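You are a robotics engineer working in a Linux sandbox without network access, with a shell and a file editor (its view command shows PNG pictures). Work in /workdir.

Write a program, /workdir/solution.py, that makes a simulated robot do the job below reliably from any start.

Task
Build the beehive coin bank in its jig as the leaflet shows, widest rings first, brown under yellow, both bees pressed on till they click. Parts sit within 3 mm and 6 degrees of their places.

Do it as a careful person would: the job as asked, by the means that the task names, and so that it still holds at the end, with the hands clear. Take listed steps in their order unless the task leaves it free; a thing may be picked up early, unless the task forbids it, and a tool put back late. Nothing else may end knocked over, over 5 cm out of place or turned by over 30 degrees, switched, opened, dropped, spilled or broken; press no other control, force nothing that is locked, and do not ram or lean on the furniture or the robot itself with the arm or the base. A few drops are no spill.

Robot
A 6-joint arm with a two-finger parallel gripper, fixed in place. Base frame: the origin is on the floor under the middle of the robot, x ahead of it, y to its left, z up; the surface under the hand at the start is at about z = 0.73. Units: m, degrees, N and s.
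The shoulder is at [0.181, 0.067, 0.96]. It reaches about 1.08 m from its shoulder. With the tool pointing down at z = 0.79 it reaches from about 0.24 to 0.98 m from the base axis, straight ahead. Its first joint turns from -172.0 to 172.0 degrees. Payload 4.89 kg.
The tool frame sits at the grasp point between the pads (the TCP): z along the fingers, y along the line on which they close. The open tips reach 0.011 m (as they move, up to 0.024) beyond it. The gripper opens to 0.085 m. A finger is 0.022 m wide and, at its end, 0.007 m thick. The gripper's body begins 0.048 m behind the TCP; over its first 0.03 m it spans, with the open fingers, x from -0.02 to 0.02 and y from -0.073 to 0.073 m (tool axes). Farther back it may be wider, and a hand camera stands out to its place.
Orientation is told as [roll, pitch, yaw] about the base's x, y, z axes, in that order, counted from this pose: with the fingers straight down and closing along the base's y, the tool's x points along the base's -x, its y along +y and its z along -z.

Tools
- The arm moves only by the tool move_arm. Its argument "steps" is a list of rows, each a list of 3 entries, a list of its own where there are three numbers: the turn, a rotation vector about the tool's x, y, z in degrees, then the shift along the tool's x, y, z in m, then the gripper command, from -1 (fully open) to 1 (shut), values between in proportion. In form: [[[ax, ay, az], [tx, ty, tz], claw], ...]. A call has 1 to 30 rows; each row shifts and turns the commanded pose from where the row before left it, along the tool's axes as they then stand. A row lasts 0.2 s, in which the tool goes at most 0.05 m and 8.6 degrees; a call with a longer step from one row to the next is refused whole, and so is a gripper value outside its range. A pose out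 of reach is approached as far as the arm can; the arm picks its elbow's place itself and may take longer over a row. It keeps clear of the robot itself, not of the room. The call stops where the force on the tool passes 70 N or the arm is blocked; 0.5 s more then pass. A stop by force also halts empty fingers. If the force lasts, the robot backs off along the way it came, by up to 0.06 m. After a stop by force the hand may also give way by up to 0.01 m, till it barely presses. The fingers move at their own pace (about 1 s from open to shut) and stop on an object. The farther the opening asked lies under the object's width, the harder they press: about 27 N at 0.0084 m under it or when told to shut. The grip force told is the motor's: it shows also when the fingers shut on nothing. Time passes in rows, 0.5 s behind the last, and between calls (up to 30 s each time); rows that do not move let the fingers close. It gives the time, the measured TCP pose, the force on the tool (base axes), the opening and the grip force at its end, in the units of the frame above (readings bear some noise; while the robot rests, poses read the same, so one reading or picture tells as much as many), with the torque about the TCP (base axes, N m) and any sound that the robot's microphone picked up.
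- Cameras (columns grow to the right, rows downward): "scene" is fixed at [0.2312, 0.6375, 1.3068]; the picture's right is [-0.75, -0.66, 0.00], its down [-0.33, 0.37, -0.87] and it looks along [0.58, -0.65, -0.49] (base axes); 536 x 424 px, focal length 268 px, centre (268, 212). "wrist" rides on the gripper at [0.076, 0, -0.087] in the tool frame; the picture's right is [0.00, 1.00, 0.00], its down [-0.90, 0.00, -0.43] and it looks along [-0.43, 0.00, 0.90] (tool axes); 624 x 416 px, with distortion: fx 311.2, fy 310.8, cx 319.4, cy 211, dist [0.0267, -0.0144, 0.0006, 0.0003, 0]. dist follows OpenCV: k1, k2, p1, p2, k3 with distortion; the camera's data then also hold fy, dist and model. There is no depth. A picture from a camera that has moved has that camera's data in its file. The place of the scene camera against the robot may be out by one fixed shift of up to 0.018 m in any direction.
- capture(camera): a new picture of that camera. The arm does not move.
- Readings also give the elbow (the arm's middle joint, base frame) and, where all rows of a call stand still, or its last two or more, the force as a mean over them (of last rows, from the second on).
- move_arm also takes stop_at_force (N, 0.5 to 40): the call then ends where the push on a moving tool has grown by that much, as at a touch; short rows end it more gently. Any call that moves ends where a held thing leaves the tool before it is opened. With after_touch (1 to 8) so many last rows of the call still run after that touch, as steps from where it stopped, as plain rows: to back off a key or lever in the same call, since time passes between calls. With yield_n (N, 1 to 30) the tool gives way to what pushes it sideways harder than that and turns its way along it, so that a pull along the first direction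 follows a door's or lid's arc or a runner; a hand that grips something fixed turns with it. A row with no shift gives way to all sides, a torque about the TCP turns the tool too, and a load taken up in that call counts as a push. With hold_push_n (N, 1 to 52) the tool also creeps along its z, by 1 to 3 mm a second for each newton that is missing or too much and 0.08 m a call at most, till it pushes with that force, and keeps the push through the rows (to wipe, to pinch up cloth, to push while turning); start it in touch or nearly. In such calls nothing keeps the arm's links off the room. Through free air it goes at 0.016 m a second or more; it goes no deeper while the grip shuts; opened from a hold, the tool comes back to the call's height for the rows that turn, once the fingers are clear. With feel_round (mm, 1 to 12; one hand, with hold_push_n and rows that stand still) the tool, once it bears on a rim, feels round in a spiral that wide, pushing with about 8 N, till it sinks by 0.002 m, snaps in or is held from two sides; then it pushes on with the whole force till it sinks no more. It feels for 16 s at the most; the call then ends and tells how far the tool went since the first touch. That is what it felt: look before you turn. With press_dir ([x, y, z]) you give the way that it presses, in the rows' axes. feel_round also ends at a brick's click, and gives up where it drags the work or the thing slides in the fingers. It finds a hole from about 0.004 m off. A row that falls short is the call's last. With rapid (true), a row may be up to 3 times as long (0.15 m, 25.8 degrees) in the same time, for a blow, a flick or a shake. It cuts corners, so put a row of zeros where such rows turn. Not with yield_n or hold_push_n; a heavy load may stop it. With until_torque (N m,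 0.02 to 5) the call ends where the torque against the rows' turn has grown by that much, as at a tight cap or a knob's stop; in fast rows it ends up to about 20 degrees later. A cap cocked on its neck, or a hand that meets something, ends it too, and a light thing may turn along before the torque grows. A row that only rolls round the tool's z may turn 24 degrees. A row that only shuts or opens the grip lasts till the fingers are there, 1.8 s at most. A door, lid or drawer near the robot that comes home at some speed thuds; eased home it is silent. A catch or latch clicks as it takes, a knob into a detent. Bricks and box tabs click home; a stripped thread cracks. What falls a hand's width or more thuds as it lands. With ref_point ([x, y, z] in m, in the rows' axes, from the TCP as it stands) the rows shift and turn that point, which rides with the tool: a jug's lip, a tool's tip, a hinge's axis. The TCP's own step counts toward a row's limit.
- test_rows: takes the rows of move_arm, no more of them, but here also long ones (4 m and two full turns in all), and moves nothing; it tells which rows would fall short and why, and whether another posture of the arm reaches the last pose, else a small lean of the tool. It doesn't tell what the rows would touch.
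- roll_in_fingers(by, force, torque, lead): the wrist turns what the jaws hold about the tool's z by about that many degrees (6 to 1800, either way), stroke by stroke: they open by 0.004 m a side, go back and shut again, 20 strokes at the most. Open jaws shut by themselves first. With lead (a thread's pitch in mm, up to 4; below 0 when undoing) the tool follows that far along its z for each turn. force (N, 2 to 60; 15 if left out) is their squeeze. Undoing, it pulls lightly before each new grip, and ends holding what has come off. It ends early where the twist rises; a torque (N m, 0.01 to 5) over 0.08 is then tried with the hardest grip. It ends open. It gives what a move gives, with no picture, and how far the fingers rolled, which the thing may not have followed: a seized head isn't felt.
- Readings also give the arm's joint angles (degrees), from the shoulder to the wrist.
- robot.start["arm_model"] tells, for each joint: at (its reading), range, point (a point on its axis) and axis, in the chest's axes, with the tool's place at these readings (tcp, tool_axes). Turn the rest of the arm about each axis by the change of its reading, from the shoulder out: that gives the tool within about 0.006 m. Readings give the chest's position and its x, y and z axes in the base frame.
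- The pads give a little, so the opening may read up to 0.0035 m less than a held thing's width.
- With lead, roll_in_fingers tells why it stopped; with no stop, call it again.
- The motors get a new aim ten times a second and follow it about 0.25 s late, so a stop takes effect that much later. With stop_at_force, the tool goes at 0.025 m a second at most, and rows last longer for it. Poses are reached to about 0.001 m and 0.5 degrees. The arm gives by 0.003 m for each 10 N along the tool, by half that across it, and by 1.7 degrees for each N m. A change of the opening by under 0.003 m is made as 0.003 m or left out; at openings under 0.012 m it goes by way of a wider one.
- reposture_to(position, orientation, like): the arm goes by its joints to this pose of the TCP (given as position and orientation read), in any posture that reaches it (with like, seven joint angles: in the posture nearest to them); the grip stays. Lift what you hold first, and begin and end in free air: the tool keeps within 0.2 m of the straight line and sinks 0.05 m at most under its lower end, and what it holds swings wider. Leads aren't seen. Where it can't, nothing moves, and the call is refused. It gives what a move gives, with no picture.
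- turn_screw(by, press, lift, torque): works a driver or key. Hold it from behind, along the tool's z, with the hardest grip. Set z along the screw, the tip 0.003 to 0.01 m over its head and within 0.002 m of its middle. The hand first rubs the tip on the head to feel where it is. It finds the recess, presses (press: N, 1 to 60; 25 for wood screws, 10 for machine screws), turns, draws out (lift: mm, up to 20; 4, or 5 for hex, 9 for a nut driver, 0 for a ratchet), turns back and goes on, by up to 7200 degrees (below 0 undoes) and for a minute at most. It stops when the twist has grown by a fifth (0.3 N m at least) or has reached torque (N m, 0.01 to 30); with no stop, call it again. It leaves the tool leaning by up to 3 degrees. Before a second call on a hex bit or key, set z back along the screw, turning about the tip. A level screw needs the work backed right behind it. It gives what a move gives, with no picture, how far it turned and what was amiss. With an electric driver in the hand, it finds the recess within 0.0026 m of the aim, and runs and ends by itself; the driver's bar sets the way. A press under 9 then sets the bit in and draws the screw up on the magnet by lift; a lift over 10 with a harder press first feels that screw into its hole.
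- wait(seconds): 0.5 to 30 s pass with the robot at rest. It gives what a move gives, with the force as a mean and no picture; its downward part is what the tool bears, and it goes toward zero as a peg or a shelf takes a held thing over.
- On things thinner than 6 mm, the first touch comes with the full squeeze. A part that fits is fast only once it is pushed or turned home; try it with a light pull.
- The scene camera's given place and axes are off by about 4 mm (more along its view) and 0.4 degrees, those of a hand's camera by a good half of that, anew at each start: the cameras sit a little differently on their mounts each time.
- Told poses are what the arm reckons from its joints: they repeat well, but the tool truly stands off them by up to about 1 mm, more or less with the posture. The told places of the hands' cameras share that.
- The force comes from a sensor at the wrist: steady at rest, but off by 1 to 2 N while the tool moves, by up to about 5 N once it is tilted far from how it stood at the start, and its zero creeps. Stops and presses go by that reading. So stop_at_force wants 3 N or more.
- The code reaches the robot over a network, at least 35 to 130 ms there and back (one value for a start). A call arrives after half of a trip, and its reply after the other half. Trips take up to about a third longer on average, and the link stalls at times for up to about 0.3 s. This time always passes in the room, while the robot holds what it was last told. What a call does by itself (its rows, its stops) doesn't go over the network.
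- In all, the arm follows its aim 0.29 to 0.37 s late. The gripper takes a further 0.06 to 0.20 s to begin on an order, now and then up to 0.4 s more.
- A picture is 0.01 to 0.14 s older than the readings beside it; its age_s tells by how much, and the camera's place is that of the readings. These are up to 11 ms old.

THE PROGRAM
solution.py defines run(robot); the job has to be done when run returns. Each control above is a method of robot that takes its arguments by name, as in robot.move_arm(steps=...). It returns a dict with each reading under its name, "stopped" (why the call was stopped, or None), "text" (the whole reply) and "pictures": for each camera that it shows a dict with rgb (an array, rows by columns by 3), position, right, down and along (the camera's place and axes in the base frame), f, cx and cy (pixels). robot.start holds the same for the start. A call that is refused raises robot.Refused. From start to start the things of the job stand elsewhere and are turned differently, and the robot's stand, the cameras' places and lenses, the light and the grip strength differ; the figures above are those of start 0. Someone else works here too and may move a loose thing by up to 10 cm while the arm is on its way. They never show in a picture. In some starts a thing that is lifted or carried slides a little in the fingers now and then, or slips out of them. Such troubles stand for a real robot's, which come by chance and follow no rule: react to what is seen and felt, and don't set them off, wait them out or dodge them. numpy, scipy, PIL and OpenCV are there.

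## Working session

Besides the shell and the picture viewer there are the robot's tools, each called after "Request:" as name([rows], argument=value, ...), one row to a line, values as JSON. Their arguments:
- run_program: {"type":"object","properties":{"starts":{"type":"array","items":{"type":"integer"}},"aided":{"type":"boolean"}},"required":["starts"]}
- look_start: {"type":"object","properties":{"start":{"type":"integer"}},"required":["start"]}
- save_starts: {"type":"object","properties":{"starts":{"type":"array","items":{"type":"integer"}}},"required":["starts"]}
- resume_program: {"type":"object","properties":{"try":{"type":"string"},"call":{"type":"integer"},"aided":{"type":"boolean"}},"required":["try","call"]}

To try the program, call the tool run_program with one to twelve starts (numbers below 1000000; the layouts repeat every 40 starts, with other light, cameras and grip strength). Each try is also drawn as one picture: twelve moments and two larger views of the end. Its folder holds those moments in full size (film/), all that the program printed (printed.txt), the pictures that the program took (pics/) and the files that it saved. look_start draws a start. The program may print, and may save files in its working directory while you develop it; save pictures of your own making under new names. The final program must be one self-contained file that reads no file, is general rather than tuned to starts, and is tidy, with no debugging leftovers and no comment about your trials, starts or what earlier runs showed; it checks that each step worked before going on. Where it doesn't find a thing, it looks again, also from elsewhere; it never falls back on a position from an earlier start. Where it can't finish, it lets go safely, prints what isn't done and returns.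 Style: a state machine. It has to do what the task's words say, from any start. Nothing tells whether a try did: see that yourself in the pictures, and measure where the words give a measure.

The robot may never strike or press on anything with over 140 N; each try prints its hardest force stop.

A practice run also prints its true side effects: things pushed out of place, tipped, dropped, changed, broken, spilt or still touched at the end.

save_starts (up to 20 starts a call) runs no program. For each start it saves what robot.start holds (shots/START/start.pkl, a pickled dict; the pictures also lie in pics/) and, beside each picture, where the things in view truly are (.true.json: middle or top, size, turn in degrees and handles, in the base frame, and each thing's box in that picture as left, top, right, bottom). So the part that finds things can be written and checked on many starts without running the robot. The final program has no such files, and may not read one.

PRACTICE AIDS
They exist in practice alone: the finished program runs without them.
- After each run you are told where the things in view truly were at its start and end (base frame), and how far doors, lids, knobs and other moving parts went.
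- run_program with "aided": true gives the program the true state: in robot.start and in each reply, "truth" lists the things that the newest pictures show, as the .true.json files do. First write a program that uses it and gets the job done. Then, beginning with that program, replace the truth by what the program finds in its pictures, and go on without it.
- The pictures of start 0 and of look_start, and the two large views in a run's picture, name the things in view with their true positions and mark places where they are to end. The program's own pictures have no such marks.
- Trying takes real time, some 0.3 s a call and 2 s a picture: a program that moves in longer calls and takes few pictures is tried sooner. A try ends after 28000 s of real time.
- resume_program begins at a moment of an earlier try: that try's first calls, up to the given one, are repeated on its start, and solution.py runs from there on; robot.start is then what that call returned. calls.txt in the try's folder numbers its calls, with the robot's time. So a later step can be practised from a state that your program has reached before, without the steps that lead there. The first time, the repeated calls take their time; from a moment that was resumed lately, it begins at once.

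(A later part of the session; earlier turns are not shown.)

```bash
cd /workdir; python3 -c "
import json,pickle
seen={}
for s in range(40):
    d=json.load(open(f'shots/{s}/pics/000_scene.true.json'))
    w=json.load(open(f'shots/{s}/pics/000_wrist.true.json'))
    st=pickle.load(open(f'shots/{s}/start.pkl','rb'))
    r=[t for t in d['things'] if t['name'].startswith('widest brown')]
    print(s, st['position'], r[0]['centre'] if r else None, r[0]['yaw'] if r else None, r[0]['size'] if r else None,len(d['things']), st['pictures']['wrist']['cx'],st['pictures']['wrist']['dist'])
    for t in d['things']+w['things']:
        if t['name'] not in seen: seen[t['name']]=t
for k,v in seen.items(): print(v)
"
python3 -c "
from PIL import Image
import pickle
ims=[]
for s in [0,8,14,18]:
    st=pickle.load(open(f'/workdir/shots/{s}/start.pkl','rb'))
    ims.append(Image.fromarray(st['pictures']['scene']['rgb']).resize((1072,848),Image.LANCZOS))
W=Image.new('RGB',(2144,1696))
for i,im in enumerate(ims): W.paste(im,((i%2)*1072,(i//2)*848))
W.save('/tmp/a.png')
ims=[]
for s in [8,9,10,16]:
    st=pickle.load(open(f'/workdir/shots/{s}/start.pkl','rb'))
    ims.append(Image.fromarray(st['pictures']['wrist']['rgb']).resize((936,624),Image.LANCZOS))
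W=Image.new('RGB',(1872,1248))
for i,im in enumerate(ims): W.paste(im,((i%2)*936,(i//2)*624))
W.save('/tmp/b.png')
"
```

```text
0 [0.4542, -0.4356, 1.0266] [0.785, -0.233, 0.756] -90.0 [0.115, 0.1, 0.012] 13 319.4 [ 0.0267 -0.0144  0.0006  0.0003  0.    ]
1 [0.496, -0.1318, 1.0456] [0.885, -0.283, 0.756] -90.0 [0.115, 0.1, 0.012] 13 319.4 [ 0.0267 -0.0144  0.0006  0.0003  0.    ]
2 [0.4304, -0.3183, 1.0921] [0.835, -0.333, 0.756] -90.0 [0.115, 0.1, 0.012] 12 319.4 [ 0.0267 -0.0144  0.0006  0.0003  0.    ]
3 [0.4125, -0.2785, 1.0916] [0.835, -0.283, 0.756] -90.0 [0.115, 0.1, 0.012] 12 319.4 [ 0.0267 -0.0144  0.0006  0.0003  0.    ]
4 [0.5394, 0.3526, 1.0047] [0.885, -0.233, 0.756] -90.0 [0.115, 0.1, 0.012] 13 319.4 [ 0.0267 -0.0144  0.0006  0.0003  0.    ]
5 [0.4253, 0.4355, 1.0616] [0.835, -0.233, 0.756] -90.0 [0.115, 0.1, 0.012] 13 319.4 [ 0.0267 -0.0144  0.0006  0.0003  0.    ]
6 [0.4996, -0.0737, 1.0551] [0.885, -0.233, 0.756] -90.0 [0.115, 0.1, 0.012] 13 319.4 [ 0.0267 -0.0144  0.0006  0.0003  0.    ]
7 [0.5351, 0.1675, 1.0788] [0.785, -0.333, 0.756] -90.0 [0.115, 0.1, 0.012] 14 319.4 [ 0.0267 -0.0144  0.0006  0.0003  0.    ]
8 [0.5563, 0.065, 1.0822] [0.835, -0.233, 0.756] -90.0 [0.115, 0.1, 0.012] 15 319.4 [ 0.0267 -0.0144  0.0006  0.0003  0.    ]
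9 [0.56, 0.0098, 1.0367] [0.835, -0.233, 0.756] -90.0 [0.115, 0.1, 0.012] 15 319.4 [ 0.0267 -0.0144  0.0006  0.0003  0.    ]
10 [0.6328, -0.0859, 1.0743] [0.785, -0.333, 0.756] -90.0 [0.115, 0.1, 0.012] 15 319.4 [ 0.0267 -0.0144  0.0006  0.0003  0.    ]
11 [0.5194, -0.3239, 1.0126] [0.785, -0.283, 0.756] -90.0 [0.115, 0.1, 0.012] 13 319.4 [ 0.0267 -0.0144  0.0006  0.0003  0.    ]
12 [0.4871, -0.1603, 1.0957] [0.785, -0.233, 0.756] -90.0 [0.115, 0.1, 0.012] 13 319.4 [ 0.0267 -0.0144  0.0006  0.0003  0.    ]
13 [0.5467, 0.124, 1.0105] [0.735, -0.233, 0.756] -90.0 [0.115, 0.1, 0.012] 15 319.4 [ 0.0267 -0.0144  0.0006  0.0003  0.    ]
14 [0.5597, 0.0307, 1.0532] [0.735, -0.283, 0.756] -90.0 [0.115, 0.1, 0.012] 15 319.4 [ 0.0267 -0.0144  0.0006  0.0003  0.    ]
15 [0.3919, -0.2226, 1.0181] [0.735, -0.233, 0.756] -90.0 [0.115, 0.1, 0.012] 13 319.4 [ 0.0267 -0.0144  0.0006  0.0003  0.    ]
16 [0.6209, -0.0054, 1.0378] [0.885, -0.233, 0.756] -90.0 [0.115, 0.1, 0.012] 15 319.4 [ 0.0267 -0.0144  0.0006  0.0003  0.    ]
17 [0.4296, 0.3437, 1.1022] [0.785, -0.233, 0.756] -90.0 [0.115, 0.1, 0.012] 13 319.4 [ 0.0267 -0.0144  0.0006  0.0003  0.    ]
18 [0.5651, 0.188, 1.0977] [0.835, -0.283, 0.756] -90.0 [0.115, 0.1, 0.012] 14 319.4 [ 0.0267 -0.0144  0.0006  0.0003  0.    ]
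19 [0.2859, -0.3273, 1.0622] [0.835, -0.283, 0.756] -90.0 [0.115, 0.1, 0.012] 13 319.4 [ 0.0267 -0.0144  0.0006  0.0003  0.    ]
20 [0.523, 0.2029, 1.0812] [0.785, -0.333, 0.756] -90.0 [0.115, 0.1, 0.012] 13 319.4 [ 0.0267 -0.0144  0.0006  0.0003  0.    ]
21 [0.5484, -0.0334, 0.997] [0.785, -0.233, 0.756] -90.0 [0.115, 0.1, 0.012] 15 319.4 [ 0.0267 -0.0144  0.0006  0.0003  0.    ]
22 [0.4116, -0.379, 0.9988] [0.785, -0.233, 0.756] -90.0 [0.115, 0.1, 0.012] 13 319.4 [ 0.0267 -0.0144  0.0006  0.0003  0.    ]
23 [0.4239, -0.3487, 1.0717] [0.835, -0.283, 0.756] -90.0 [0.115, 0.1, 0.012] 13 319.4 [ 0.0267 -0.0144  0.0006  0.0003  0.    ]
24 [0.5945, 0.2531, 1.0323] [0.735, -0.333, 0.756] -90.0 [0.115, 0.1, 0.012] 14 319.4 [ 0.0267 -0.0144  0.0006  0.0003  0.    ]
25 [0.5283, 0.1875, 1.0737] [0.835, -0.233, 0.756] -90.0 [0.115, 0.1, 0.012] 15 319.4 [ 0.0267 -0.0144  0.0006  0.0003  0.    ]
26 [0.5725, -0.1424, 1.0504] [0.835, -0.233, 0.756] -90.0 [0.115, 0.1, 0.012] 15 319.4 [ 0.0267 -0.0144  0.0006  0.0003  0.    ]
27 [0.5261, 0.1934, 1.1002] [0.835, -0.233, 0.756] -90.0 [0.115, 0.1, 0.012] 13 319.4 [ 0.0267 -0.0144  0.0006  0.0003  0.    ]
28 [0.5374, -0.1634, 1.0256] [0.885, -0.283, 0.756] -90.0 [0.115, 0.1, 0.012] 15 319.4 [ 0.0267 -0.0144  0.0006  0.0003  0.    ]
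29 [0.3556, -0.3204, 1.0417] [0.885, -0.233, 0.756] -90.0 [0.115, 0.1, 0.012] 12 319.4 [ 0.0267 -0.0144  0.0006  0.0003  0.    ]
30 [0.4346, -0.2387, 1.0785] [0.785, -0.333, 0.756] -90.0 [0.115, 0.1, 0.012] 13 319.4 [ 0.0267 -0.0144  0.0006  0.0003  0.    ]
31 [0.6054, -0.0409, 1.036] [0.835, -0.233, 0.756] -90.0 [0.115, 0.1, 0.012] 15 319.4 [ 0.0267 -0.0144  0.0006  0.0003  0.    ]
32 [0.4131, -0.1329, 1.0198] [0.835, -0.233, 0.756] -90.0 [0.115, 0.1, 0.012] 13 319.4 [ 0.0267 -0.0144  0.0006  0.0003  0.    ]
33 [0.3198, 0.323, 1.0199] [0.835, -0.233, 0.756] -90.0 [0.115, 0.1, 0.012] 13 319.4 [ 0.0267 -0.0144  0.0006  0.0003  0.    ]
34 [0.4689, -0.0268, 1.006] [0.885, -0.233, 0.756] -90.0 [0.115, 0.1, 0.012] 13 319.4 [ 0.0267 -0.0144  0.0006  0.0003  0.    ]
35 [0.4774, -0.232, 0.996] [0.835, -0.233, 0.756] -90.0 [0.115, 0.1, 0.012] 12 319.4 [ 0.0267 -0.0144  0.0006  0.0003  0.    ]
36 [0.5581, 0.0514, 1.059] [0.885, -0.233, 0.756] -90.0 [0.115, 0.1, 0.012] 15 319.4 [ 0.0267 -0.0144  0.0006  0.0003  0.    ]
37 [0.5599, 0.0244, 1.0509] [0.835, -0.233, 0.756] -90.0 [0.115, 0.1, 0.012] 15 319.4 [ 0.0267 -0.0144  0.0006  0.0003  0.    ]
38 [0.5354, 0.165, 1.0336] [0.835, -0.233, 0.756] -90.0 [0.115, 0.1, 0.012] 15 319.4 [ 0.0267 -0.0144  0.0006  0.0003  0.    ]
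39 [0.55, 0.1092, 1.0247] [0.835, -0.233, 0.756] -90.0 [0.115, 0.1, 0.012] 15 319.4 [ 0.0267 -0.0144  0.0006  0.0003  0.    ]
{'name': 'widest brown ring', 'centre': [0.785, -0.233, 0.756], 'size': [0.115, 0.1, 0.012], 'yaw': -90.0, 'tilt': 0, 'foot_top_z': [0.75, 0.762], 'box': [292, 196, 318, 210]}
{'name': 'widest yellow ring', 'centre': [0.785, 0.333, 0.756], 'size': [0.115, 0.1, 0.012], 'yaw': -90.0, 'tilt': 0, 'foot_top_z': [0.75, 0.762], 'box': [177, 256, 214, 284]}
{'name': 'wide brown ring', 'centre': [0.848, 0.222, 0.756], 'size': [0.103, 0.09, 0.012], 'yaw': -90.0, 'tilt': 0, 'foot_top_z': [0.75, 0.762], 'box': [198, 234, 227, 255]}
{'name': 'wide yellow ring', 'centre': [0.848, -0.122, 0.756], 'size': [0.103, 0.09, 0.012], 'yaw': -90.0, 'tilt': 0, 'foot_top_z': [0.75, 0.762], 'box': [267, 201, 289, 214]}
{'name': 'narrow brown ring', 'centre': [0.7, -0.122, 0.756], 'size': [0.091, 0.079, 0.012], 'yaw': -90.0, 'tilt': 0, 'foot_top_z': [0.75, 0.762], 'box': [295, 213, 318, 227]}
{'name': 'narrow yellow ring', 'centre': [0.7, 0.222, 0.756], 'size': [0.091, 0.079, 0.012], 'yaw': -90.0, 'tilt': 0, 'foot_top_z': [0.75, 0.762], 'box': [228, 253, 257, 275]}
{'name': 'narrowest brown ring', 'centre': [0.64, 0.333, 0.756], 'size': [0.079, 0.069, 0.012], 'yaw': -90.0, 'tilt': 0, 'foot_top_z': [0.75, 0.762], 'box': [214, 282, 242, 307]}
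{'name': 'narrowest yellow ring', 'centre': [0.64, -0.233, 0.756], 'size': [0.079, 0.069, 0.012], 'yaw': -90.0, 'tilt': 0, 'foot_top_z': [0.75, 0.762], 'box': [325, 208, 345, 220]}
{'name': 'slotted hive roof', 'centre': [0.622, 0.05, 0.756], 'size': [0.067, 0.058, 0.012], 'yaw': -90.0, 'tilt': 0, 'foot_top_z': [0.75, 0.762], 'box': [286, 241, 307, 255]}
{'name': 'pink card flower', 'centre': [0.855, 0.005, 0.776], 'size': [0.031, 0.031, 0.052], 'yaw': -90.0, 'tilt': 0, 'foot_top_z': [0.75, 0.802], 'box': [251, 206, 259, 217]}
{'name': 'blue card flower', 'centre': [0.855, 0.095, 0.776], 'size': [0.031, 0.031, 0.052], 'yaw': -90.0, 'tilt': 0, 'foot_top_z': [0.75, 0.802], 'box': [233, 215, 242, 227]}
{'name': 'bee cap', 'centre': [0.622, 0.132, 0.763], 'size': [0.018, 0.018, 0.026], 'yaw': -90.0, 'tilt': 0, 'foot_top_z': [0.75, 0.776], 'box': [278, 253, 284, 263]}
{'name': 'hive plinth', 'centre': [0.74, -0.05, 0.82], 'size': [0.17, 0.11, 0.139], 'yaw': -90.0, 'tilt': 0, 'foot_top_z': [0.75, 0.889], 'box': [245, 189, 286, 229]}
{'name': 'beehive board', 'centre': [0.79, 0.05, 0.747], 'size': [0.7, 0.32, 0.034], 'yaw': -90.0, 'tilt': 0, 'foot_top_z': [0.73, 0.764], 'box': [253, 220, 470, 311]}
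```

View /tmp/a.png

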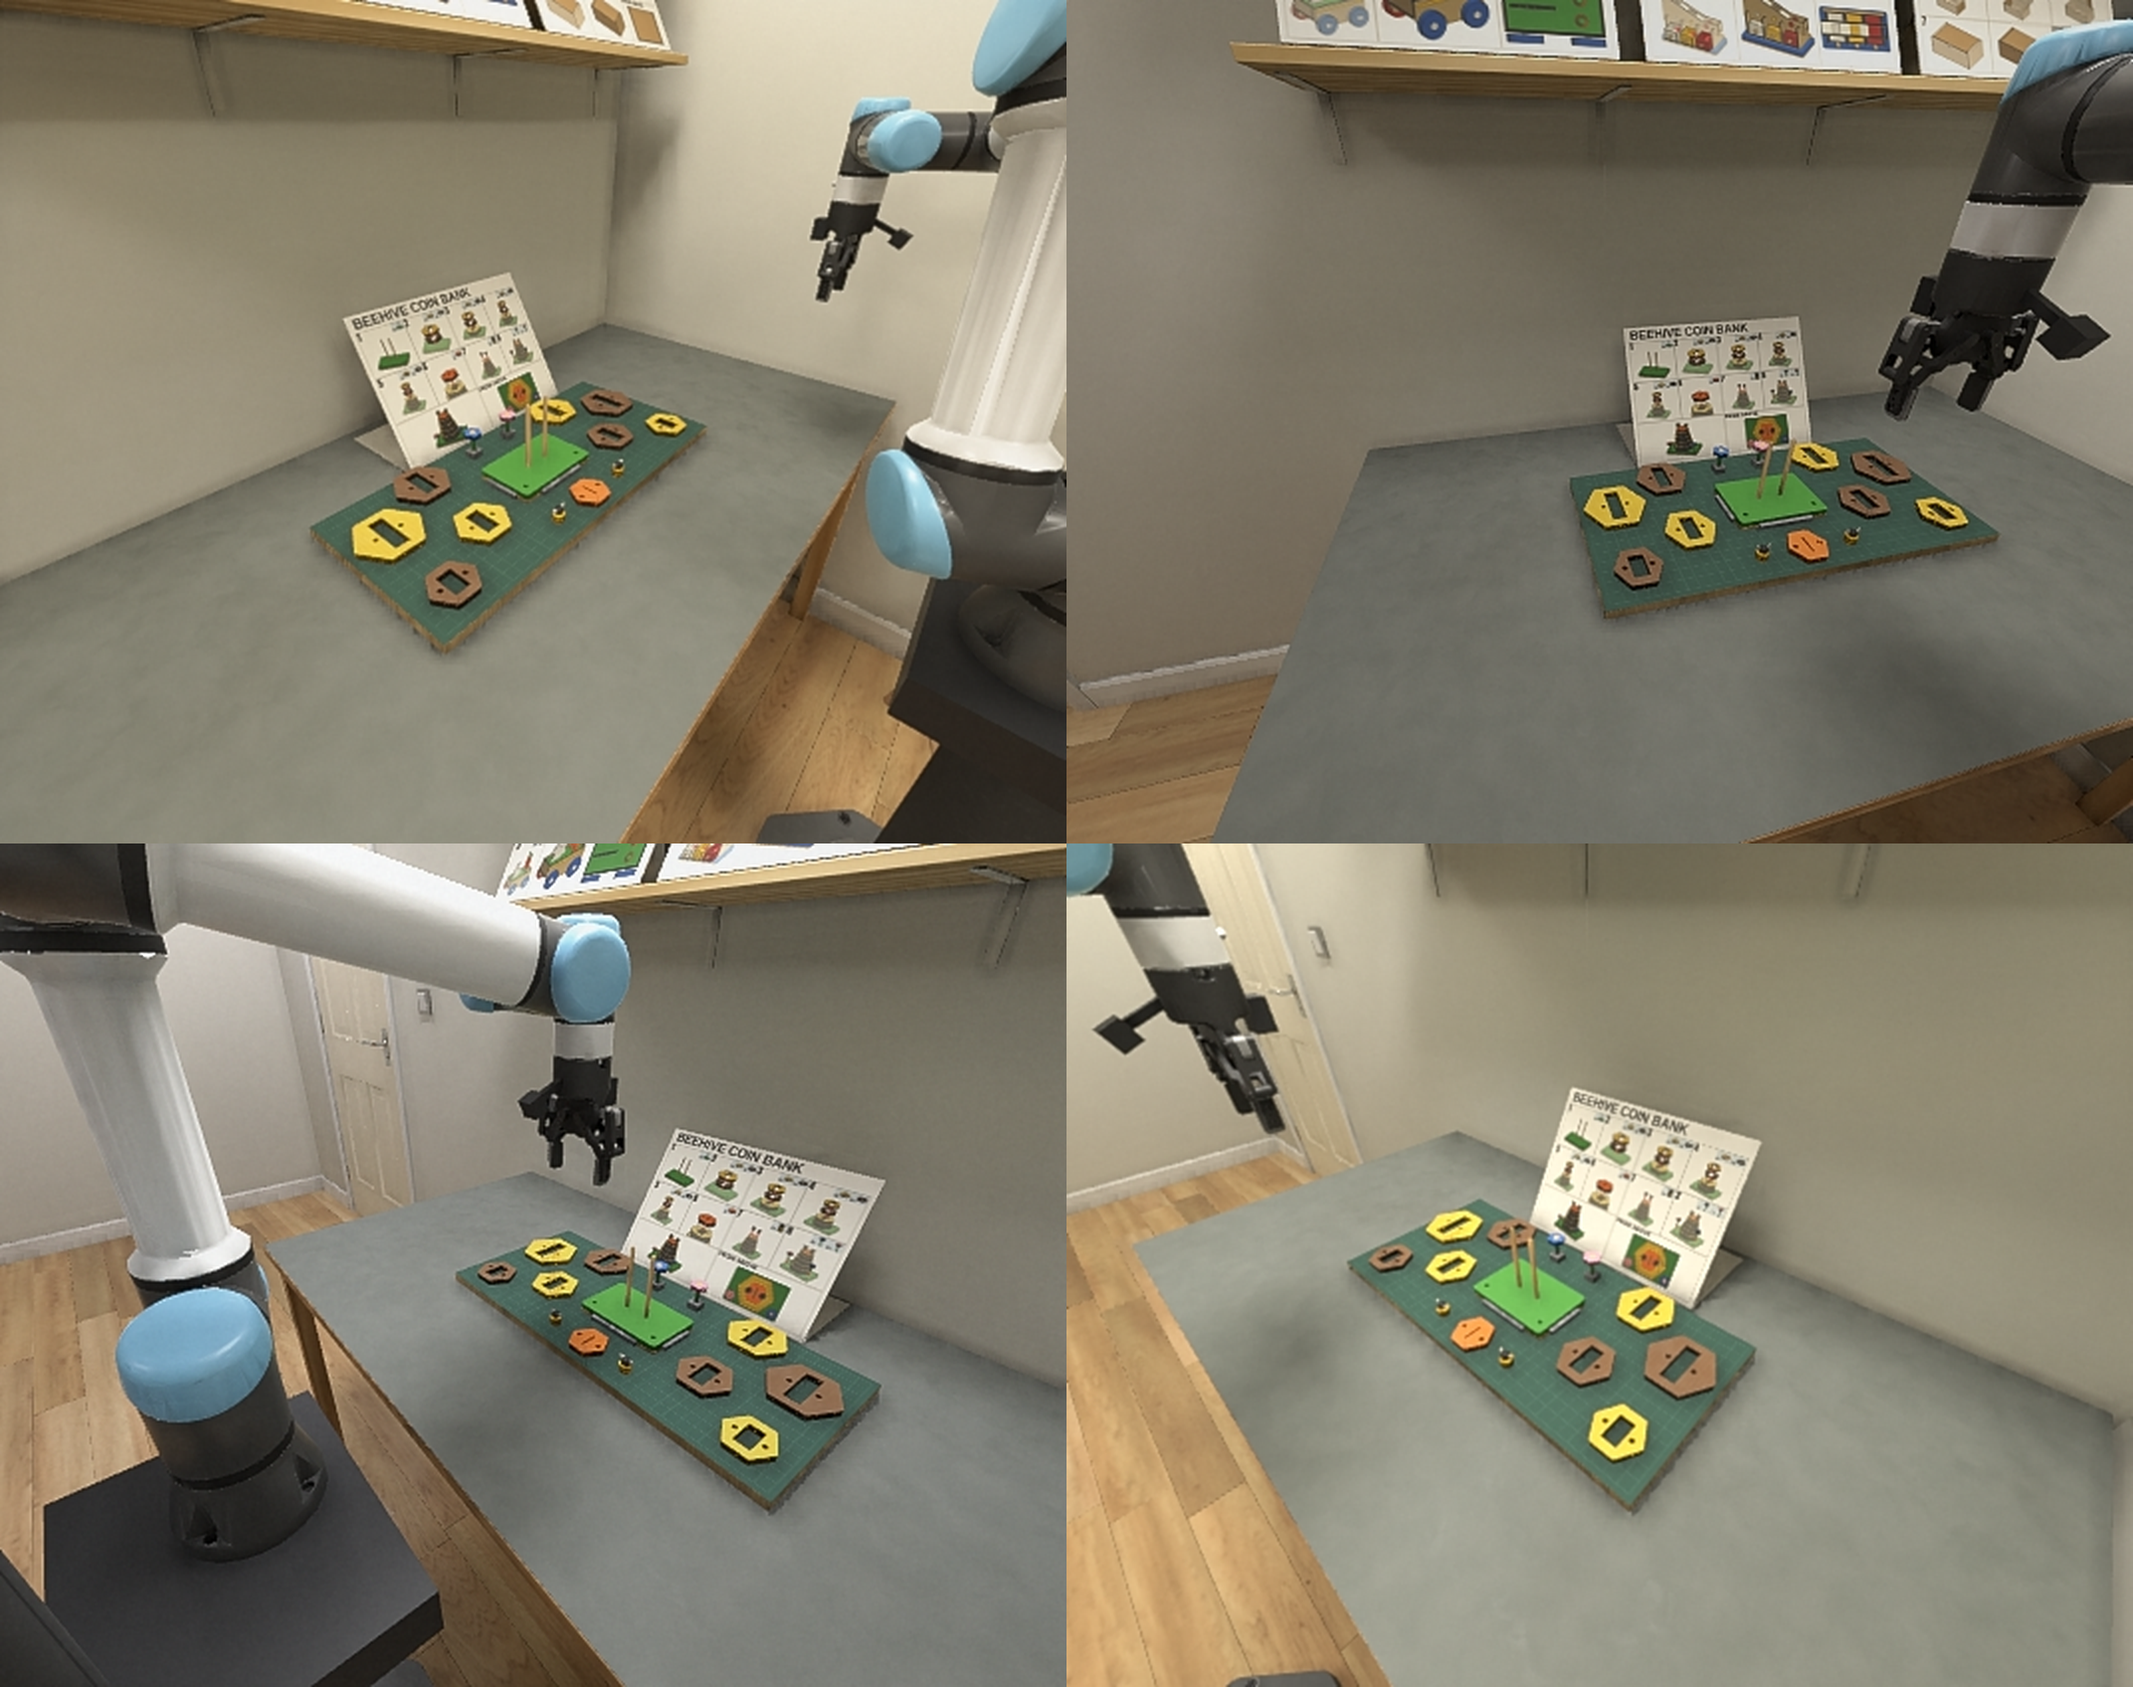

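View /tmp/b.png

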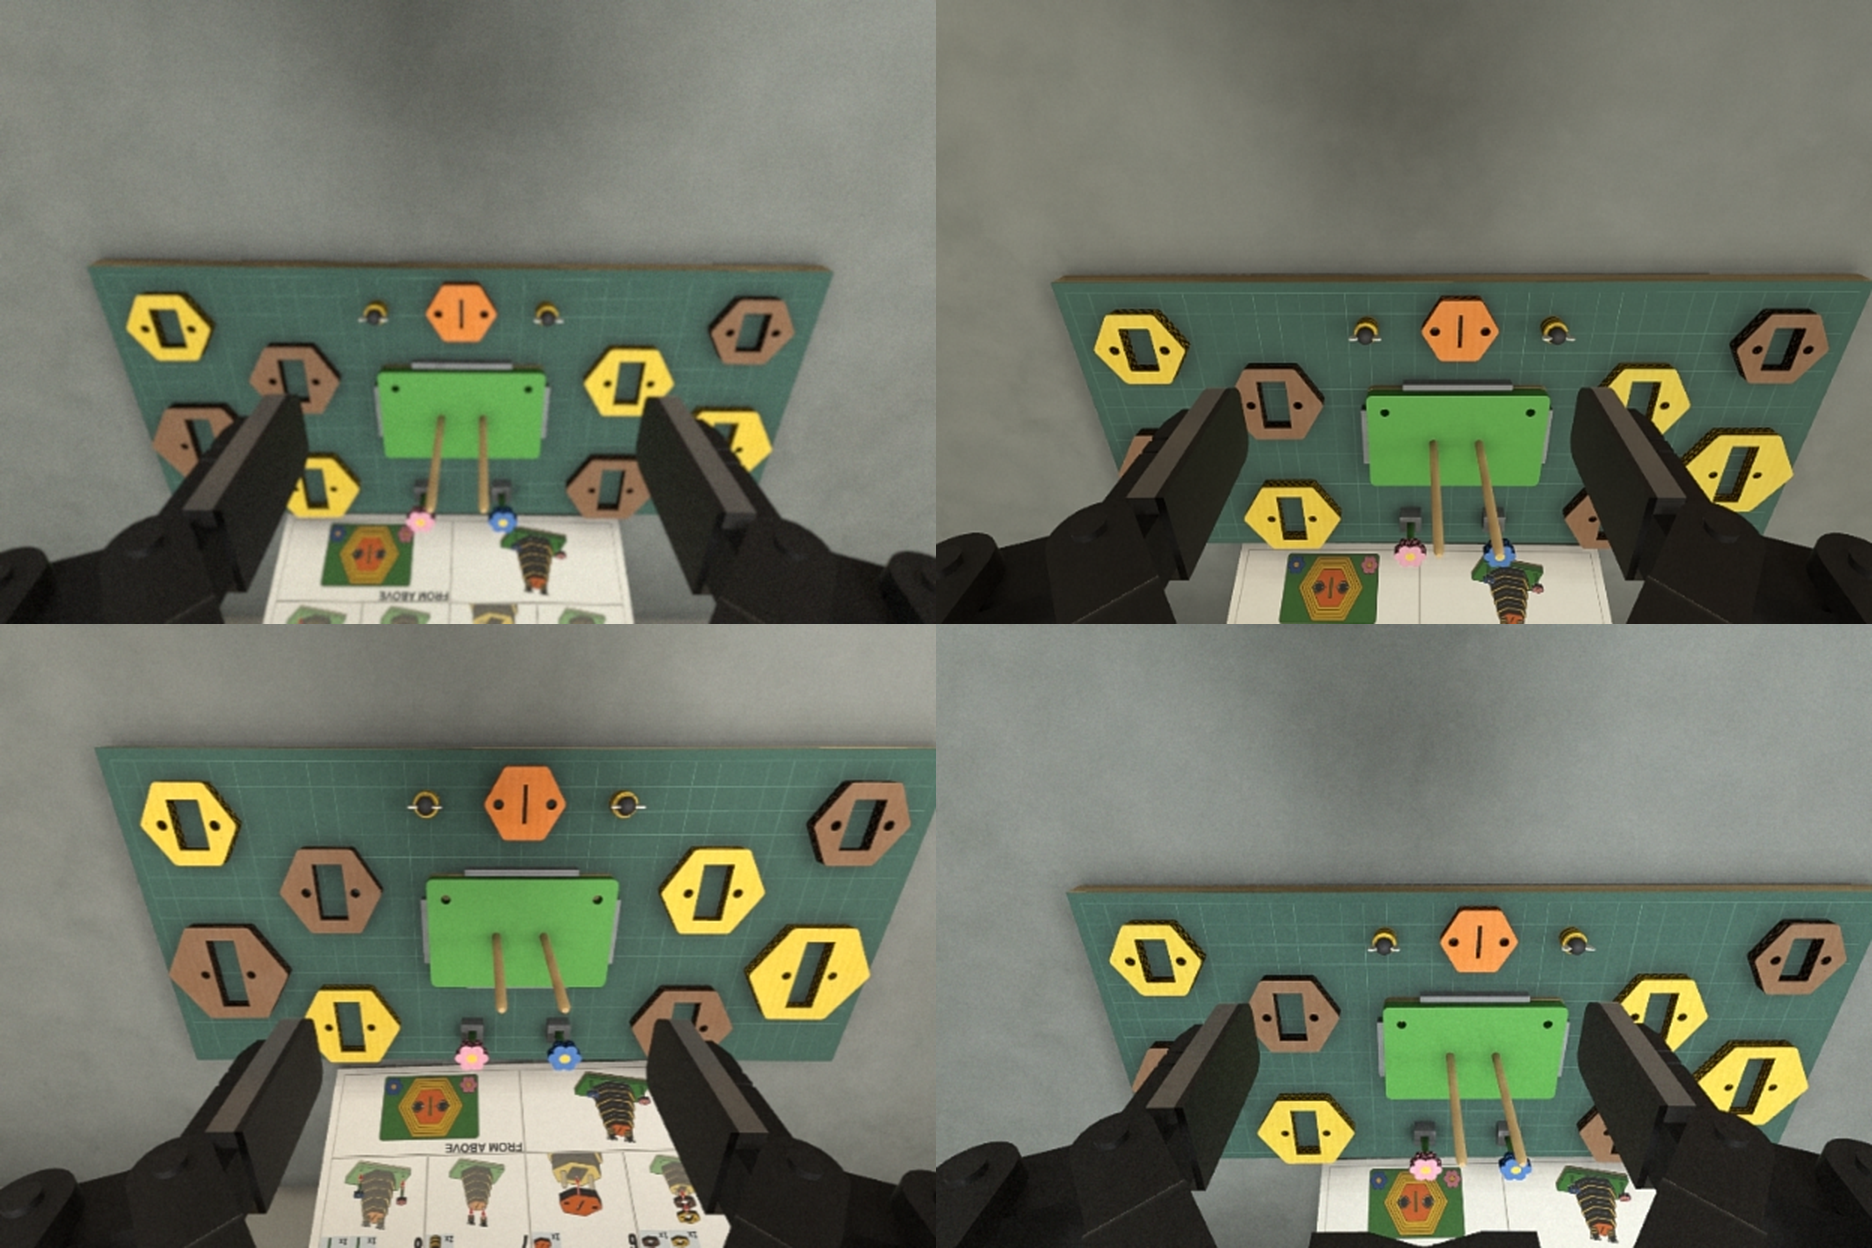

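```bash
mkdir -p /workdir/dev; cd /workdir; cat > dev/base.py <<'EOF'
import numpy as np, cv2, pickle, json
from scipy.spatial.transform import Rotation as Rot
R0 = np.diag([-1.0, 1.0, -1.0])
def rot_of(rpy): return Rot.from_euler('xyz', rpy, degrees=True).as_matrix() @ R0
class Arm:
    def __init__(s, robot):
        s.r = robot; s.last = robot.start; s.claw = -1.0; s.n = 0
    @property
    def p(s): return np.array(s.last['position'], float)
    @property
    def R(s): return rot_of(s.last['orientation'])
    def rows(s, p, R, step=0.045, astep=8.0, p0=None, Rs=None):
        p0 = s.p if p0 is None else p0; Rs = s.R if Rs is None else Rs
        rv = Rot.from_matrix(Rs.T @ R).as_rotvec()
        n = int(max(1, np.ceil(np.linalg.norm(p - p0) / step), np.ceil(np.degrees(np.linalg.norm(rv)) / astep)))
        out = []; Rc = Rs
        for i in range(n):
            out.append([np.degrees(rv / n).tolist(), (Rc.T @ ((p - p0) / n)).tolist(), s.claw])
            Rc = Rc @ Rot.from_rotvec(rv / n).as_matrix()
        return out
    def go(s, p, rpy=None, step=0.045, **kw):
        R = s.R if rpy is None else rot_of(rpy)
        rows = s.rows(np.array(p, float), R, step)
        while rows:
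            s.last = s.r.move_arm(steps=rows[:30], **kw); rows = rows[30:]
        return s.last
    def grip(s, c, n=1):
        s.claw = c
        s.last = s.r.move_arm(steps=[[[0,0,0],[0,0,0],c]]*n)
        return s.last
    def snap(s, name, cam='wrist'):
        r = s.r.capture(camera=cam)
        pic = r['pictures'][cam]
        pickle.dump({'pic': pic, 'position': s.last['position'], 'orientation': s.last['orientation'], 'width': s.last['gripper_width'], 'truth': r.get('truth')}, open(f'{name}.pkl', 'wb'))
        return r
EOF
cat > dev/e1.py <<'EOF'
def run(robot):
    a = Arm(robot)
    print(robot.start.get('truth'))
    c = np.array([0.69, 0.0])
    r = a.go([c[0]-0.03, c[1], 1.05], [0,0,0]); print(r['text']); print(list(r.keys()), list(r['pictures'].keys()))
    r = a.snap('top'); print(r['text'], list(r.keys()))
    # leaflet: camera looks about 25 deg below the horizon
    for i,(dy,z,x,pt) in enumerate([(0,1.08,0.10,-45),(0.07,1.06,0.19,-50),(-0.07,1.06,0.19,-50),(0.07,1.0,0.16,-45),(-0.07,1.0,0.16,-45)]):
        r = a.go([c[0]+x, c[1]+dy, z], [0,pt,0]); print(r['text'])
        a.snap(f'leaf{i}')
    r = a.go([c[0]-0.03, c[1], 1.05], [0,0,0])
    for i,(x,y,z) in enumerate([(0.0,0,0.93),(-0.118,0,0.80),(-0.118,0.082,0.80),(-0.005,0.283,0.79),(-0.005,0.283,0.85)]):
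        r = a.go([c[0]+x, c[1]+y, max(z,a.p[2])], [0,0,0])
        r = a.go([c[0]+x, c[1]+y, z], [0,0,0]); print(r['text'])
        a.snap(f'part{i}')
EOF
cat dev/base.py dev/e1.py > solution.py
```

```text
(no output)
```

Request:
run_program(starts=[14], aided=true)

```text
start 14: the program ran to its end; ended at 24 s after 28 calls; force stops 0; side effects: none; picture: runs/004_start14/film.png
truly, at the start (base frame, m): widest brown ring middle [0.735, -0.283, 0.756], turned -90.0 degrees; widest yellow ring middle [0.735, 0.283, 0.756], turned -90.0 degrees; wide brown ring middle [0.798, 0.172, 0.756], turned -90.0 degrees; wide yellow ring middle [0.798, -0.172, 0.756], turned -90.0 degrees; narrow brown ring middle [0.65, -0.172, 0.756], turned -90.0 degrees; narrow yellow ring middle [0.65, 0.172, 0.756], turned -90.0 degrees; narrowest brown ring middle [0.59, 0.283, 0.756], turned -90.0 degrees; narrowest yellow ring middle [0.59, -0.283, 0.756], turned -90.0 degrees; slotted hive roof middle [0.572, 0.0, 0.756], turned -90.0 degrees; pink card flower middle [0.805, -0.045, 0.776], turned -90.0 degrees; blue card flower middle [0.805, 0.045, 0.776], turned -90.0 degrees; bee cap middle [0.572, 0.082, 0.763], turned -90.0 degrees; bee cap middle [0.572, -0.082, 0.763], turned -90.0 degrees; hive plinth middle [0.69, 0.0, 0.82], turned -90.0 degrees; beehive board middle [0.69, 0.0, 0.747], turned -90.0 degrees
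truly, at the end (base frame, m): widest brown ring middle [0.735, -0.283, 0.756], turned -90.0 degrees; widest yellow ring middle [0.735, 0.283, 0.756], turned -90.0 degrees; wide brown ring middle [0.798, 0.172, 0.756], turned -90.0 degrees; wide yellow ring middle [0.798, -0.172, 0.756], turned -90.0 degrees; narrow brown ring middle [0.65, -0.172, 0.756], turned -90.0 degrees; narrow yellow ring middle [0.65, 0.172, 0.756], turned -90.0 degrees; narrowest brown ring middle [0.59, 0.283, 0.756], turned -90.0 degrees; narrowest yellow ring middle [0.59, -0.283, 0.756], turned -90.0 degrees; slotted hive roof middle [0.564, -0.029, 0.756], turned -89.0 degrees; pink card flower middle [0.805, -0.045, 0.776], turned -90.0 degrees; blue card flower middle [0.805, 0.045, 0.776], turned -90.0 degrees; bee cap middle [0.572, 0.082, 0.763], turned -90.0 degrees; bee cap middle [0.572, -0.082, 0.763], turned -90.0 degrees; hive plinth middle [0.69, 0.0, 0.82], turned -90.0 degrees; beehive board middle [0.69, 0.0, 0.747], turned -90.0 degrees; beehive leaflet middle [0.972, -0.005, 0.863], turned -90.0 degrees
0.0]
wrist_force: [-0.7, -0.1, -0.6]
torque: [-0.01, -0.16, -0.03]
gripper_width: 0.085
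finger_force: 0.1
joint angles: [-18.9, 30.1, 0.0, 94.6, 167.9, 76.9, -13.6]
elbow: [0.2641, -0.0619, 1.3281]
joints allow a turn about the tool's z of: [180.0, -160.0]
chest position: [-0.0002, -0.0001, 0.96]
chest axes: [[1.0, -0.0001, 0.0], [0.0001, 1.0, 0.0], [0.0, 0.0, 1.0]]
clock: 13.9
position: [0.6903, 0.0, 0.9298]
orientation: [0.0, 0.1, 0.2]
wrist_force: [0.3, -0.1, 0.4]
torque: [0.0, 0.03, 0.03]
gripper_width: 0.085
finger_force: 0.1
joint angles: [-12.2, 23.2, 0.0, 93.9, 117.0, 90.0, -12.4]
elbow: [0.2252, -0.0291, 1.3511]
joints allow a turn about the tool's z of: [180.0, -160.0]
chest position: [-0.0002, -0.0001, 0.96]
chest axes: [[1.0, 0.0, 0.0], [0.0, 1.0, 0.0], [0.0, 0.0, 1.0]]
clock: 16.6
position: [0.5709, -0.0001, 0.8]
orientation: [-0.2, 0.1, 0.2]
wrist_force: [0.4, 0.6, -0.3]
torque: [-0.09, 0.06, 0.03]
gripper_width: 0.085
finger_force: 0.0
joint angles: [-15.1, 21.7, 0.0, 121.2, 142.9, 90.2, -15.3]
elbow: [0.2141, -0.034, 1.355]
joints allow a turn about the tool's z of: [190.0, -160.0]
chest position: [-0.0002, -0.0001, 0.96]
chest axes: [[1.0, 0.0, 0.0], [0.0, 1.0, 0.0], [0.0, 0.0, 1.0]]
clock: 18.8
position: [0.5726, 0.0824, 0.7997]
orientation: [0.1, -0.3, 0.2]
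wrist_force: [0.0, -0.4, -0.2]
torque: [0.03, -0.02, -0.01]
gripper_width: 0.085
finger_force: 0.0
joint angles: [-5.9, 22.4, 0.0, 120.1, 142.8, 89.9, -6.1]
elbow: [0.2219, -0.0098, 1.3529]
joints allow a turn about the tool's z of: [180.0, -170.0]
chest position: [-0.0002, -0.0001, 0.96]
chest axes: [[1.0, 0.0, 0.0], [0.0, 1.0, 0.0], [0.0, 0.0, 1.0]]
clock: 21.8
position: [0.6852, 0.2826, 0.7912]
orientation: [-0.1, -0.1, -0.3]
wrist_force: [0.3, -0.1, 0.3]
torque: [0.0, 0.04, 0.01]
gripper_width: 0.085
finger_force: 0.0
joint angles: [13.1, 40.0, 0.0, 90.1, 130.1, 90.1, 13.4]
elbow: [0.324, 0.069, 1.2859]
joints allow a turn about the tool's z of: [160.0, -180.0]
chest position: [-0.0002, -0.0001, 0.96]
chest axes: [[1.0, 0.0, 0.0], [0.0, 1.0, 0.0], [0.0, 0.0, 1.0]]
clock: 23.9
position: [0.6857, 0.2833, 0.8498]
orientation: [-0.1, -0.2, 0.2]
wrist_force: [0.1, -0.2, -0.2]
torque: [0.0, 0.02, 0.0]
gripper_width: 0.085
finger_force: 0.1
joint angles: [13.2, 35.3, 0.0, 88.0, 123.5, 90.1, 13.0]
elbow: [0.2979, 0.063, 1.307]
joints allow a turn about the tool's z of: [160.0, -180.0]
chest position: [-0.0002, -0.0001, 0.96]
chest axes: [[1.0, 0.0, 0.0], [0.0, 1.0, 0.0], [0.0, 0.0, 1.0]]
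```

```bash
cd /workdir/runs/004_start14; ls . pics film | head -80; cat calls.txt | cut -c1-200 | head -40; head -c 5000 printed.txt | tail -c 2600
cat > /workdir/dev/mont.py <<'EOF'
import sys, pickle, numpy as np
from PIL import Image
def load(f):
    if f.endswith('.pkl'):
        d=pickle.load(open(f,'rb')); return Image.fromarray(d['pic']['rgb'])
    return Image.open(f).convert('RGB')
if __name__=='__main__':
    out=sys.argv[1]; cols=int(sys.argv[2]); sc=float(sys.argv[3])
    ims=[load(f) for f in sys.argv[4:]]
    w=int(max(i.width for i in ims)*sc); h=int(max(i.height for i in ims)*sc)
    W=Image.new('RGB',(w*cols,h*((len(ims)+cols-1)//cols)))
    for i,im in enumerate(ims): W.paste(im.resize((int(im.width*sc),int(im.height*sc)),Image.LANCZOS),((i%cols)*w,(i//cols)*h))
    W.save(out)
EOF
python3 - <<'EOF'
import sys; sys.path.insert(0,'/workdir/dev')
from mont import *
ims=[load(f'leaf{i}.pkl').rotate(180) for i in range(5)]
W=Image.new('RGB',(624*3,416*3))
for k,i in enumerate([1,2,3,4]): W.paste(ims[i].resize((936,624),Image.LANCZOS),((k%2)*936,(k//2)*624))
W.save('/tmp/a.png')
EOF
```

```text
.:
calls.txt
film
film.png
leaf0.pkl
leaf1.pkl
leaf2.pkl
leaf3.pkl
leaf4.pkl
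part0.pkl
part1.pkl
part2.pkl
part3.pkl
part4.pkl
pics
printed.txt
solution.py
top.pkl

film:
00_0s.png
01_0s.png
02_6s.png
03_6s.png
04_12s.png
05_12s.png
06_17s.png
07_17s.png
08_22s.png
09_22s.png
10_24s.png
11_24s.png

pics:
000_scene.json
000_scene.png
000_wrist.json
000_wrist.png
002_wrist.json
002_wrist.png
004_wrist.json
004_wrist.png
006_wrist.json
006_wrist.png
009_wrist.json
009_wrist.png
011_wrist.json
011_wrist.png
013_wrist.json
013_wrist.png
018_wrist.json
018_wrist.png
022_wrist.json
022_wrist.png
025_wrist.json
025_wrist.png
029_wrist.json
029_wrist.png
032_wrist.json
032_wrist.png
1 1.3 s move_arm
2 1.4 s capture
3 3.3 s move_arm
4 3.4 s capture
5 4.8 s move_arm
6 4.8 s capture
7 6.4 s move_arm
8 6.4 s capture
9 8.0 s move_arm
10 8.1 s capture
11 9.6 s move_arm
12 9.7 s capture
13 11.6 s move_arm
14 12.6 s move_arm
15 13.9 s move_arm
16 14.0 s capture
17 15.3 s move_arm
18 16.6 s move_arm
19 16.7 s capture
20 17.9 s move_arm
21 18.8 s move_arm
22 18.9 s capture
23 20.8 s move_arm
24 21.8 s move_arm
25 21.8 s capture
26 23.0 s move_arm
27 23.9 s move_arm
28 24.0 s capture
.1, 101.8, 90.0, -12.9]
elbow: [0.1601, -0.016, 1.373]
joints allow a turn about the tool's z of: [180.0, -160.0]
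chest position: [-0.0001, -0.0001, 0.96]
chest axes: [[1.0, 0.0, 0.0], [0.0, 1.0, 0.0], [0.0, 0.0, 1.0]]
['stopped', 'text', 'clock', 'position', 'orientation', 'wrist_force', 'torque', 'gripper_width', 'finger_force', 'joint angles', 'elbow', "joints allow a turn about the tool's z of", 'chest position', 'chest axes', 'truth', 'pictures'] []
taken ['stopped', 'text', 'taken', 'truth', 'pictures']
clock: 3.3
position: [0.7898, -0.0003, 1.0808]
orientation: [0.0, -45.1, -0.1]
wrist_force: [-1.0, -0.3, -0.5]
torque: [0.0, -0.19, -0.01]
gripper_width: 0.085
finger_force: 0.0
joint angles: [-13.9, 17.0, 0.0, 101.0, 162.4, 80.4, -9.8]
elbow: [0.1829, -0.023, 1.3661]
joints allow a turn about the tool's z of: [180.0, -160.0]
chest position: [-0.0002, -0.0001, 0.96]
chest axes: [[1.0, 0.0, 0.0], [0.0, 1.0, 0.0], [0.0, 0.0, 1.0]]
clock: 4.8
position: [0.8803, 0.0705, 1.0594]
orientation: [-0.3, -50.0, 0.3]
wrist_force: [-0.9, 0.0, -1.0]
torque: [-0.04, -0.22, -0.04]
gripper_width: 0.085
finger_force: 0.1
joint angles: [-5.8, 30.5, 0.0, 88.0, 168.4, 85.6, -3.9]
elbow: [0.2759, -0.015, 1.3261]
joints allow a turn about the tool's z of: [170.0, -170.0]
chest position: [-0.0002, -0.0001, 0.96]
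chest axes: [[1.0, 0.0001, 0.0], [-0.0001, 1.0, 0.0], [0.0, 0.0, 1.0]]
clock: 6.4
position: [0.8794, -0.0704, 1.0597]
orientation: [-0.1, -50.1, 0.2]
wrist_force: [-0.8, 0.0, -0.8]
torque: [-0.01, -0.18, -0.02]
gripper_width: 0.085
finger_force: 0.1
joint angles: [-18.5, 30.1, 0.0, 88.5, 167.2, 75.9, -12.2]
elbow: [0.2639, -0.061, 1.328]
joints allow a turn about the tool's z of: [180.0, -160.0]
chest position: [-0.0002, -0.0001, 0.96]
chest axes: [[1.0, -0.0001, 0.0], [0.0001, 1.0, 0.0], [0.0, 0.0, 1.0]]
clock: 8.0
position: [0.8508, 0.0706, 1.001]
orientation: [0.6, -45.0, -0.4]
wrist_force: [-0.9, -0.2, -0.4]
torque: [0.0, -0.17, -0.01]
gripper_width: 0.085
finger_force: 0.0
joint angles: [-6.0, 30.6, 0.0, 94.2, 169.6, 85.5, -4.0]
elbow: [0.276, -0.016, 1.3259]
joints allow a turn about the tool's z of: [180.0, -170.0]
chest position: [-0.0002, 0.0, 0.96]
chest axes: [[1.0, 0.0001, 0.0], [-0.0001, 1.0, 0.0], [0.0, 0.0, 1.0]]
clock: 9.6
position: [0.8494, -0.0704, 1.0004]
orientation: [0.0, -44.7, 0.0]
wrist_force: [-0.7, -0.1, -0.6]
torque: [-0.01, -0.16, -0.03]
gripper_width: 0.085
finger_force: 0.1
joint angles: [-18.9, 30.1, 0.0, 94.6, 167.9, 76.9, -13.6]
elbow: [0.2641, -0.0619, 1.3281]
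joints allow a turn about the tool's z of: [180.0, -160.0]
chest positio
```

View /tmp/a.png

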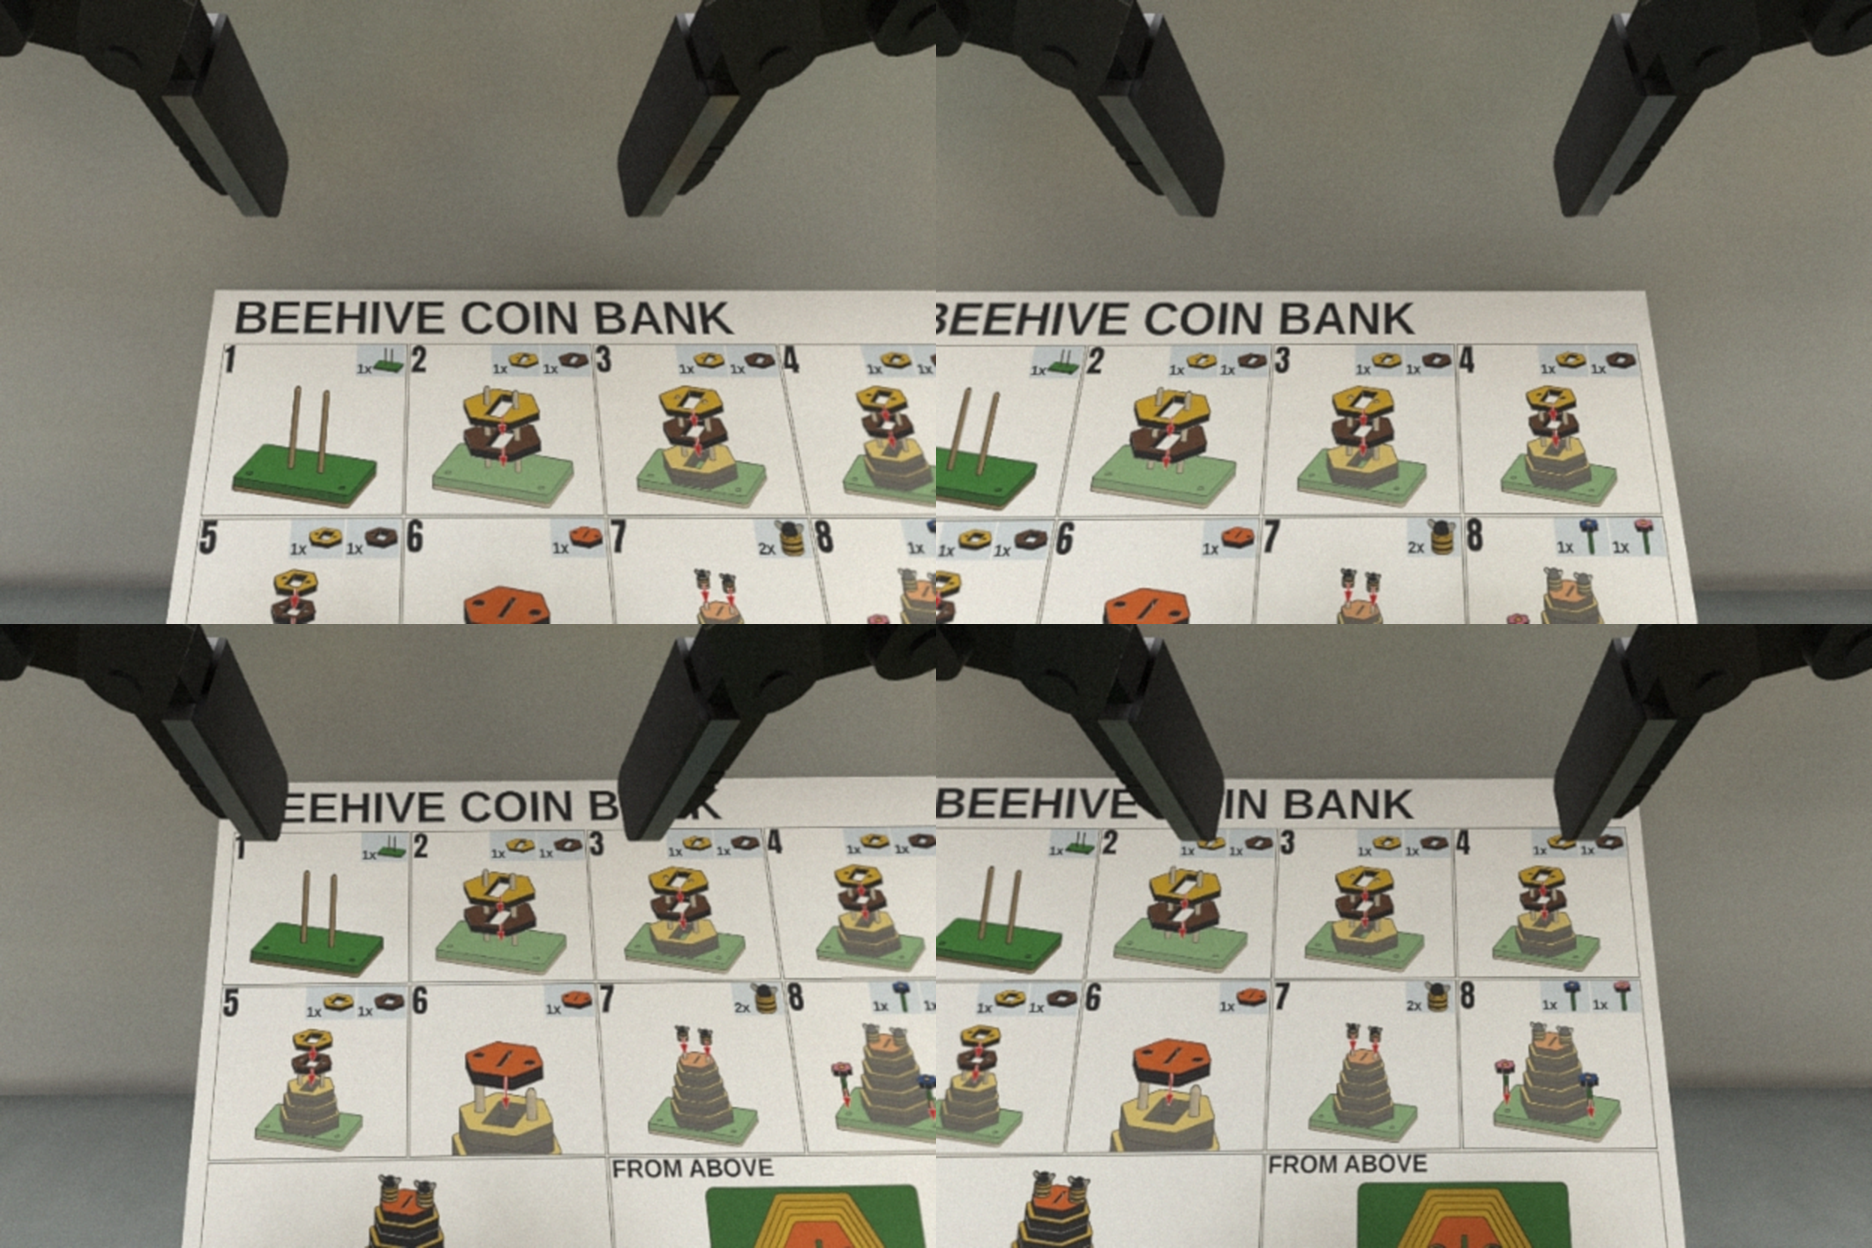

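```bash
cd /workdir/runs/004_start14; python3 /workdir/dev/mont.py /tmp/a.png 2 1.5 top.pkl part0.pkl part2.pkl part3.pkl; head -c 2300 printed.txt | tail -c 900
```

```text
], 'size': [0.031, 0.031, 0.052], 'yaw': -90.0, 'tilt': 0, 'foot_top_z': [0.75, 0.802]}, {'name': 'blue card flower', 'centre': [0.805, 0.045, 0.776], 'size': [0.031, 0.031, 0.052], 'yaw': -90.0, 'tilt': 0, 'foot_top_z': [0.75, 0.802]}, {'name': 'bee cap', 'centre': [0.572, 0.082, 0.763], 'size': [0.018, 0.018, 0.026], 'yaw': -90.0, 'tilt': 0, 'foot_top_z': [0.75, 0.776]}, {'name': 'bee cap', 'centre': [0.572, -0.082, 0.763], 'size': [0.018, 0.018, 0.026], 'yaw': -90.0, 'tilt': 0, 'foot_top_z': [0.75, 0.776]}, {'name': 'hive plinth', 'centre': [0.69, 0.0, 0.82], 'size': [0.17, 0.11, 0.139], 'yaw': -90.0, 'tilt': 0, 'foot_top_z': [0.75, 0.889]}, {'name': 'beehive board', 'centre': [0.69, 0.0, 0.747], 'size': [0.7, 0.32, 0.034], 'yaw': -90.0, 'tilt': 0, 'foot_top_z': [0.73, 0.764]}]
clock: 1.3
position: [0.6597, -0.0003, 1.0494]
orientation: [0.0, 0.1, 0.0]
wrist_force: [0.8, -0.1, -0.1]
t
```

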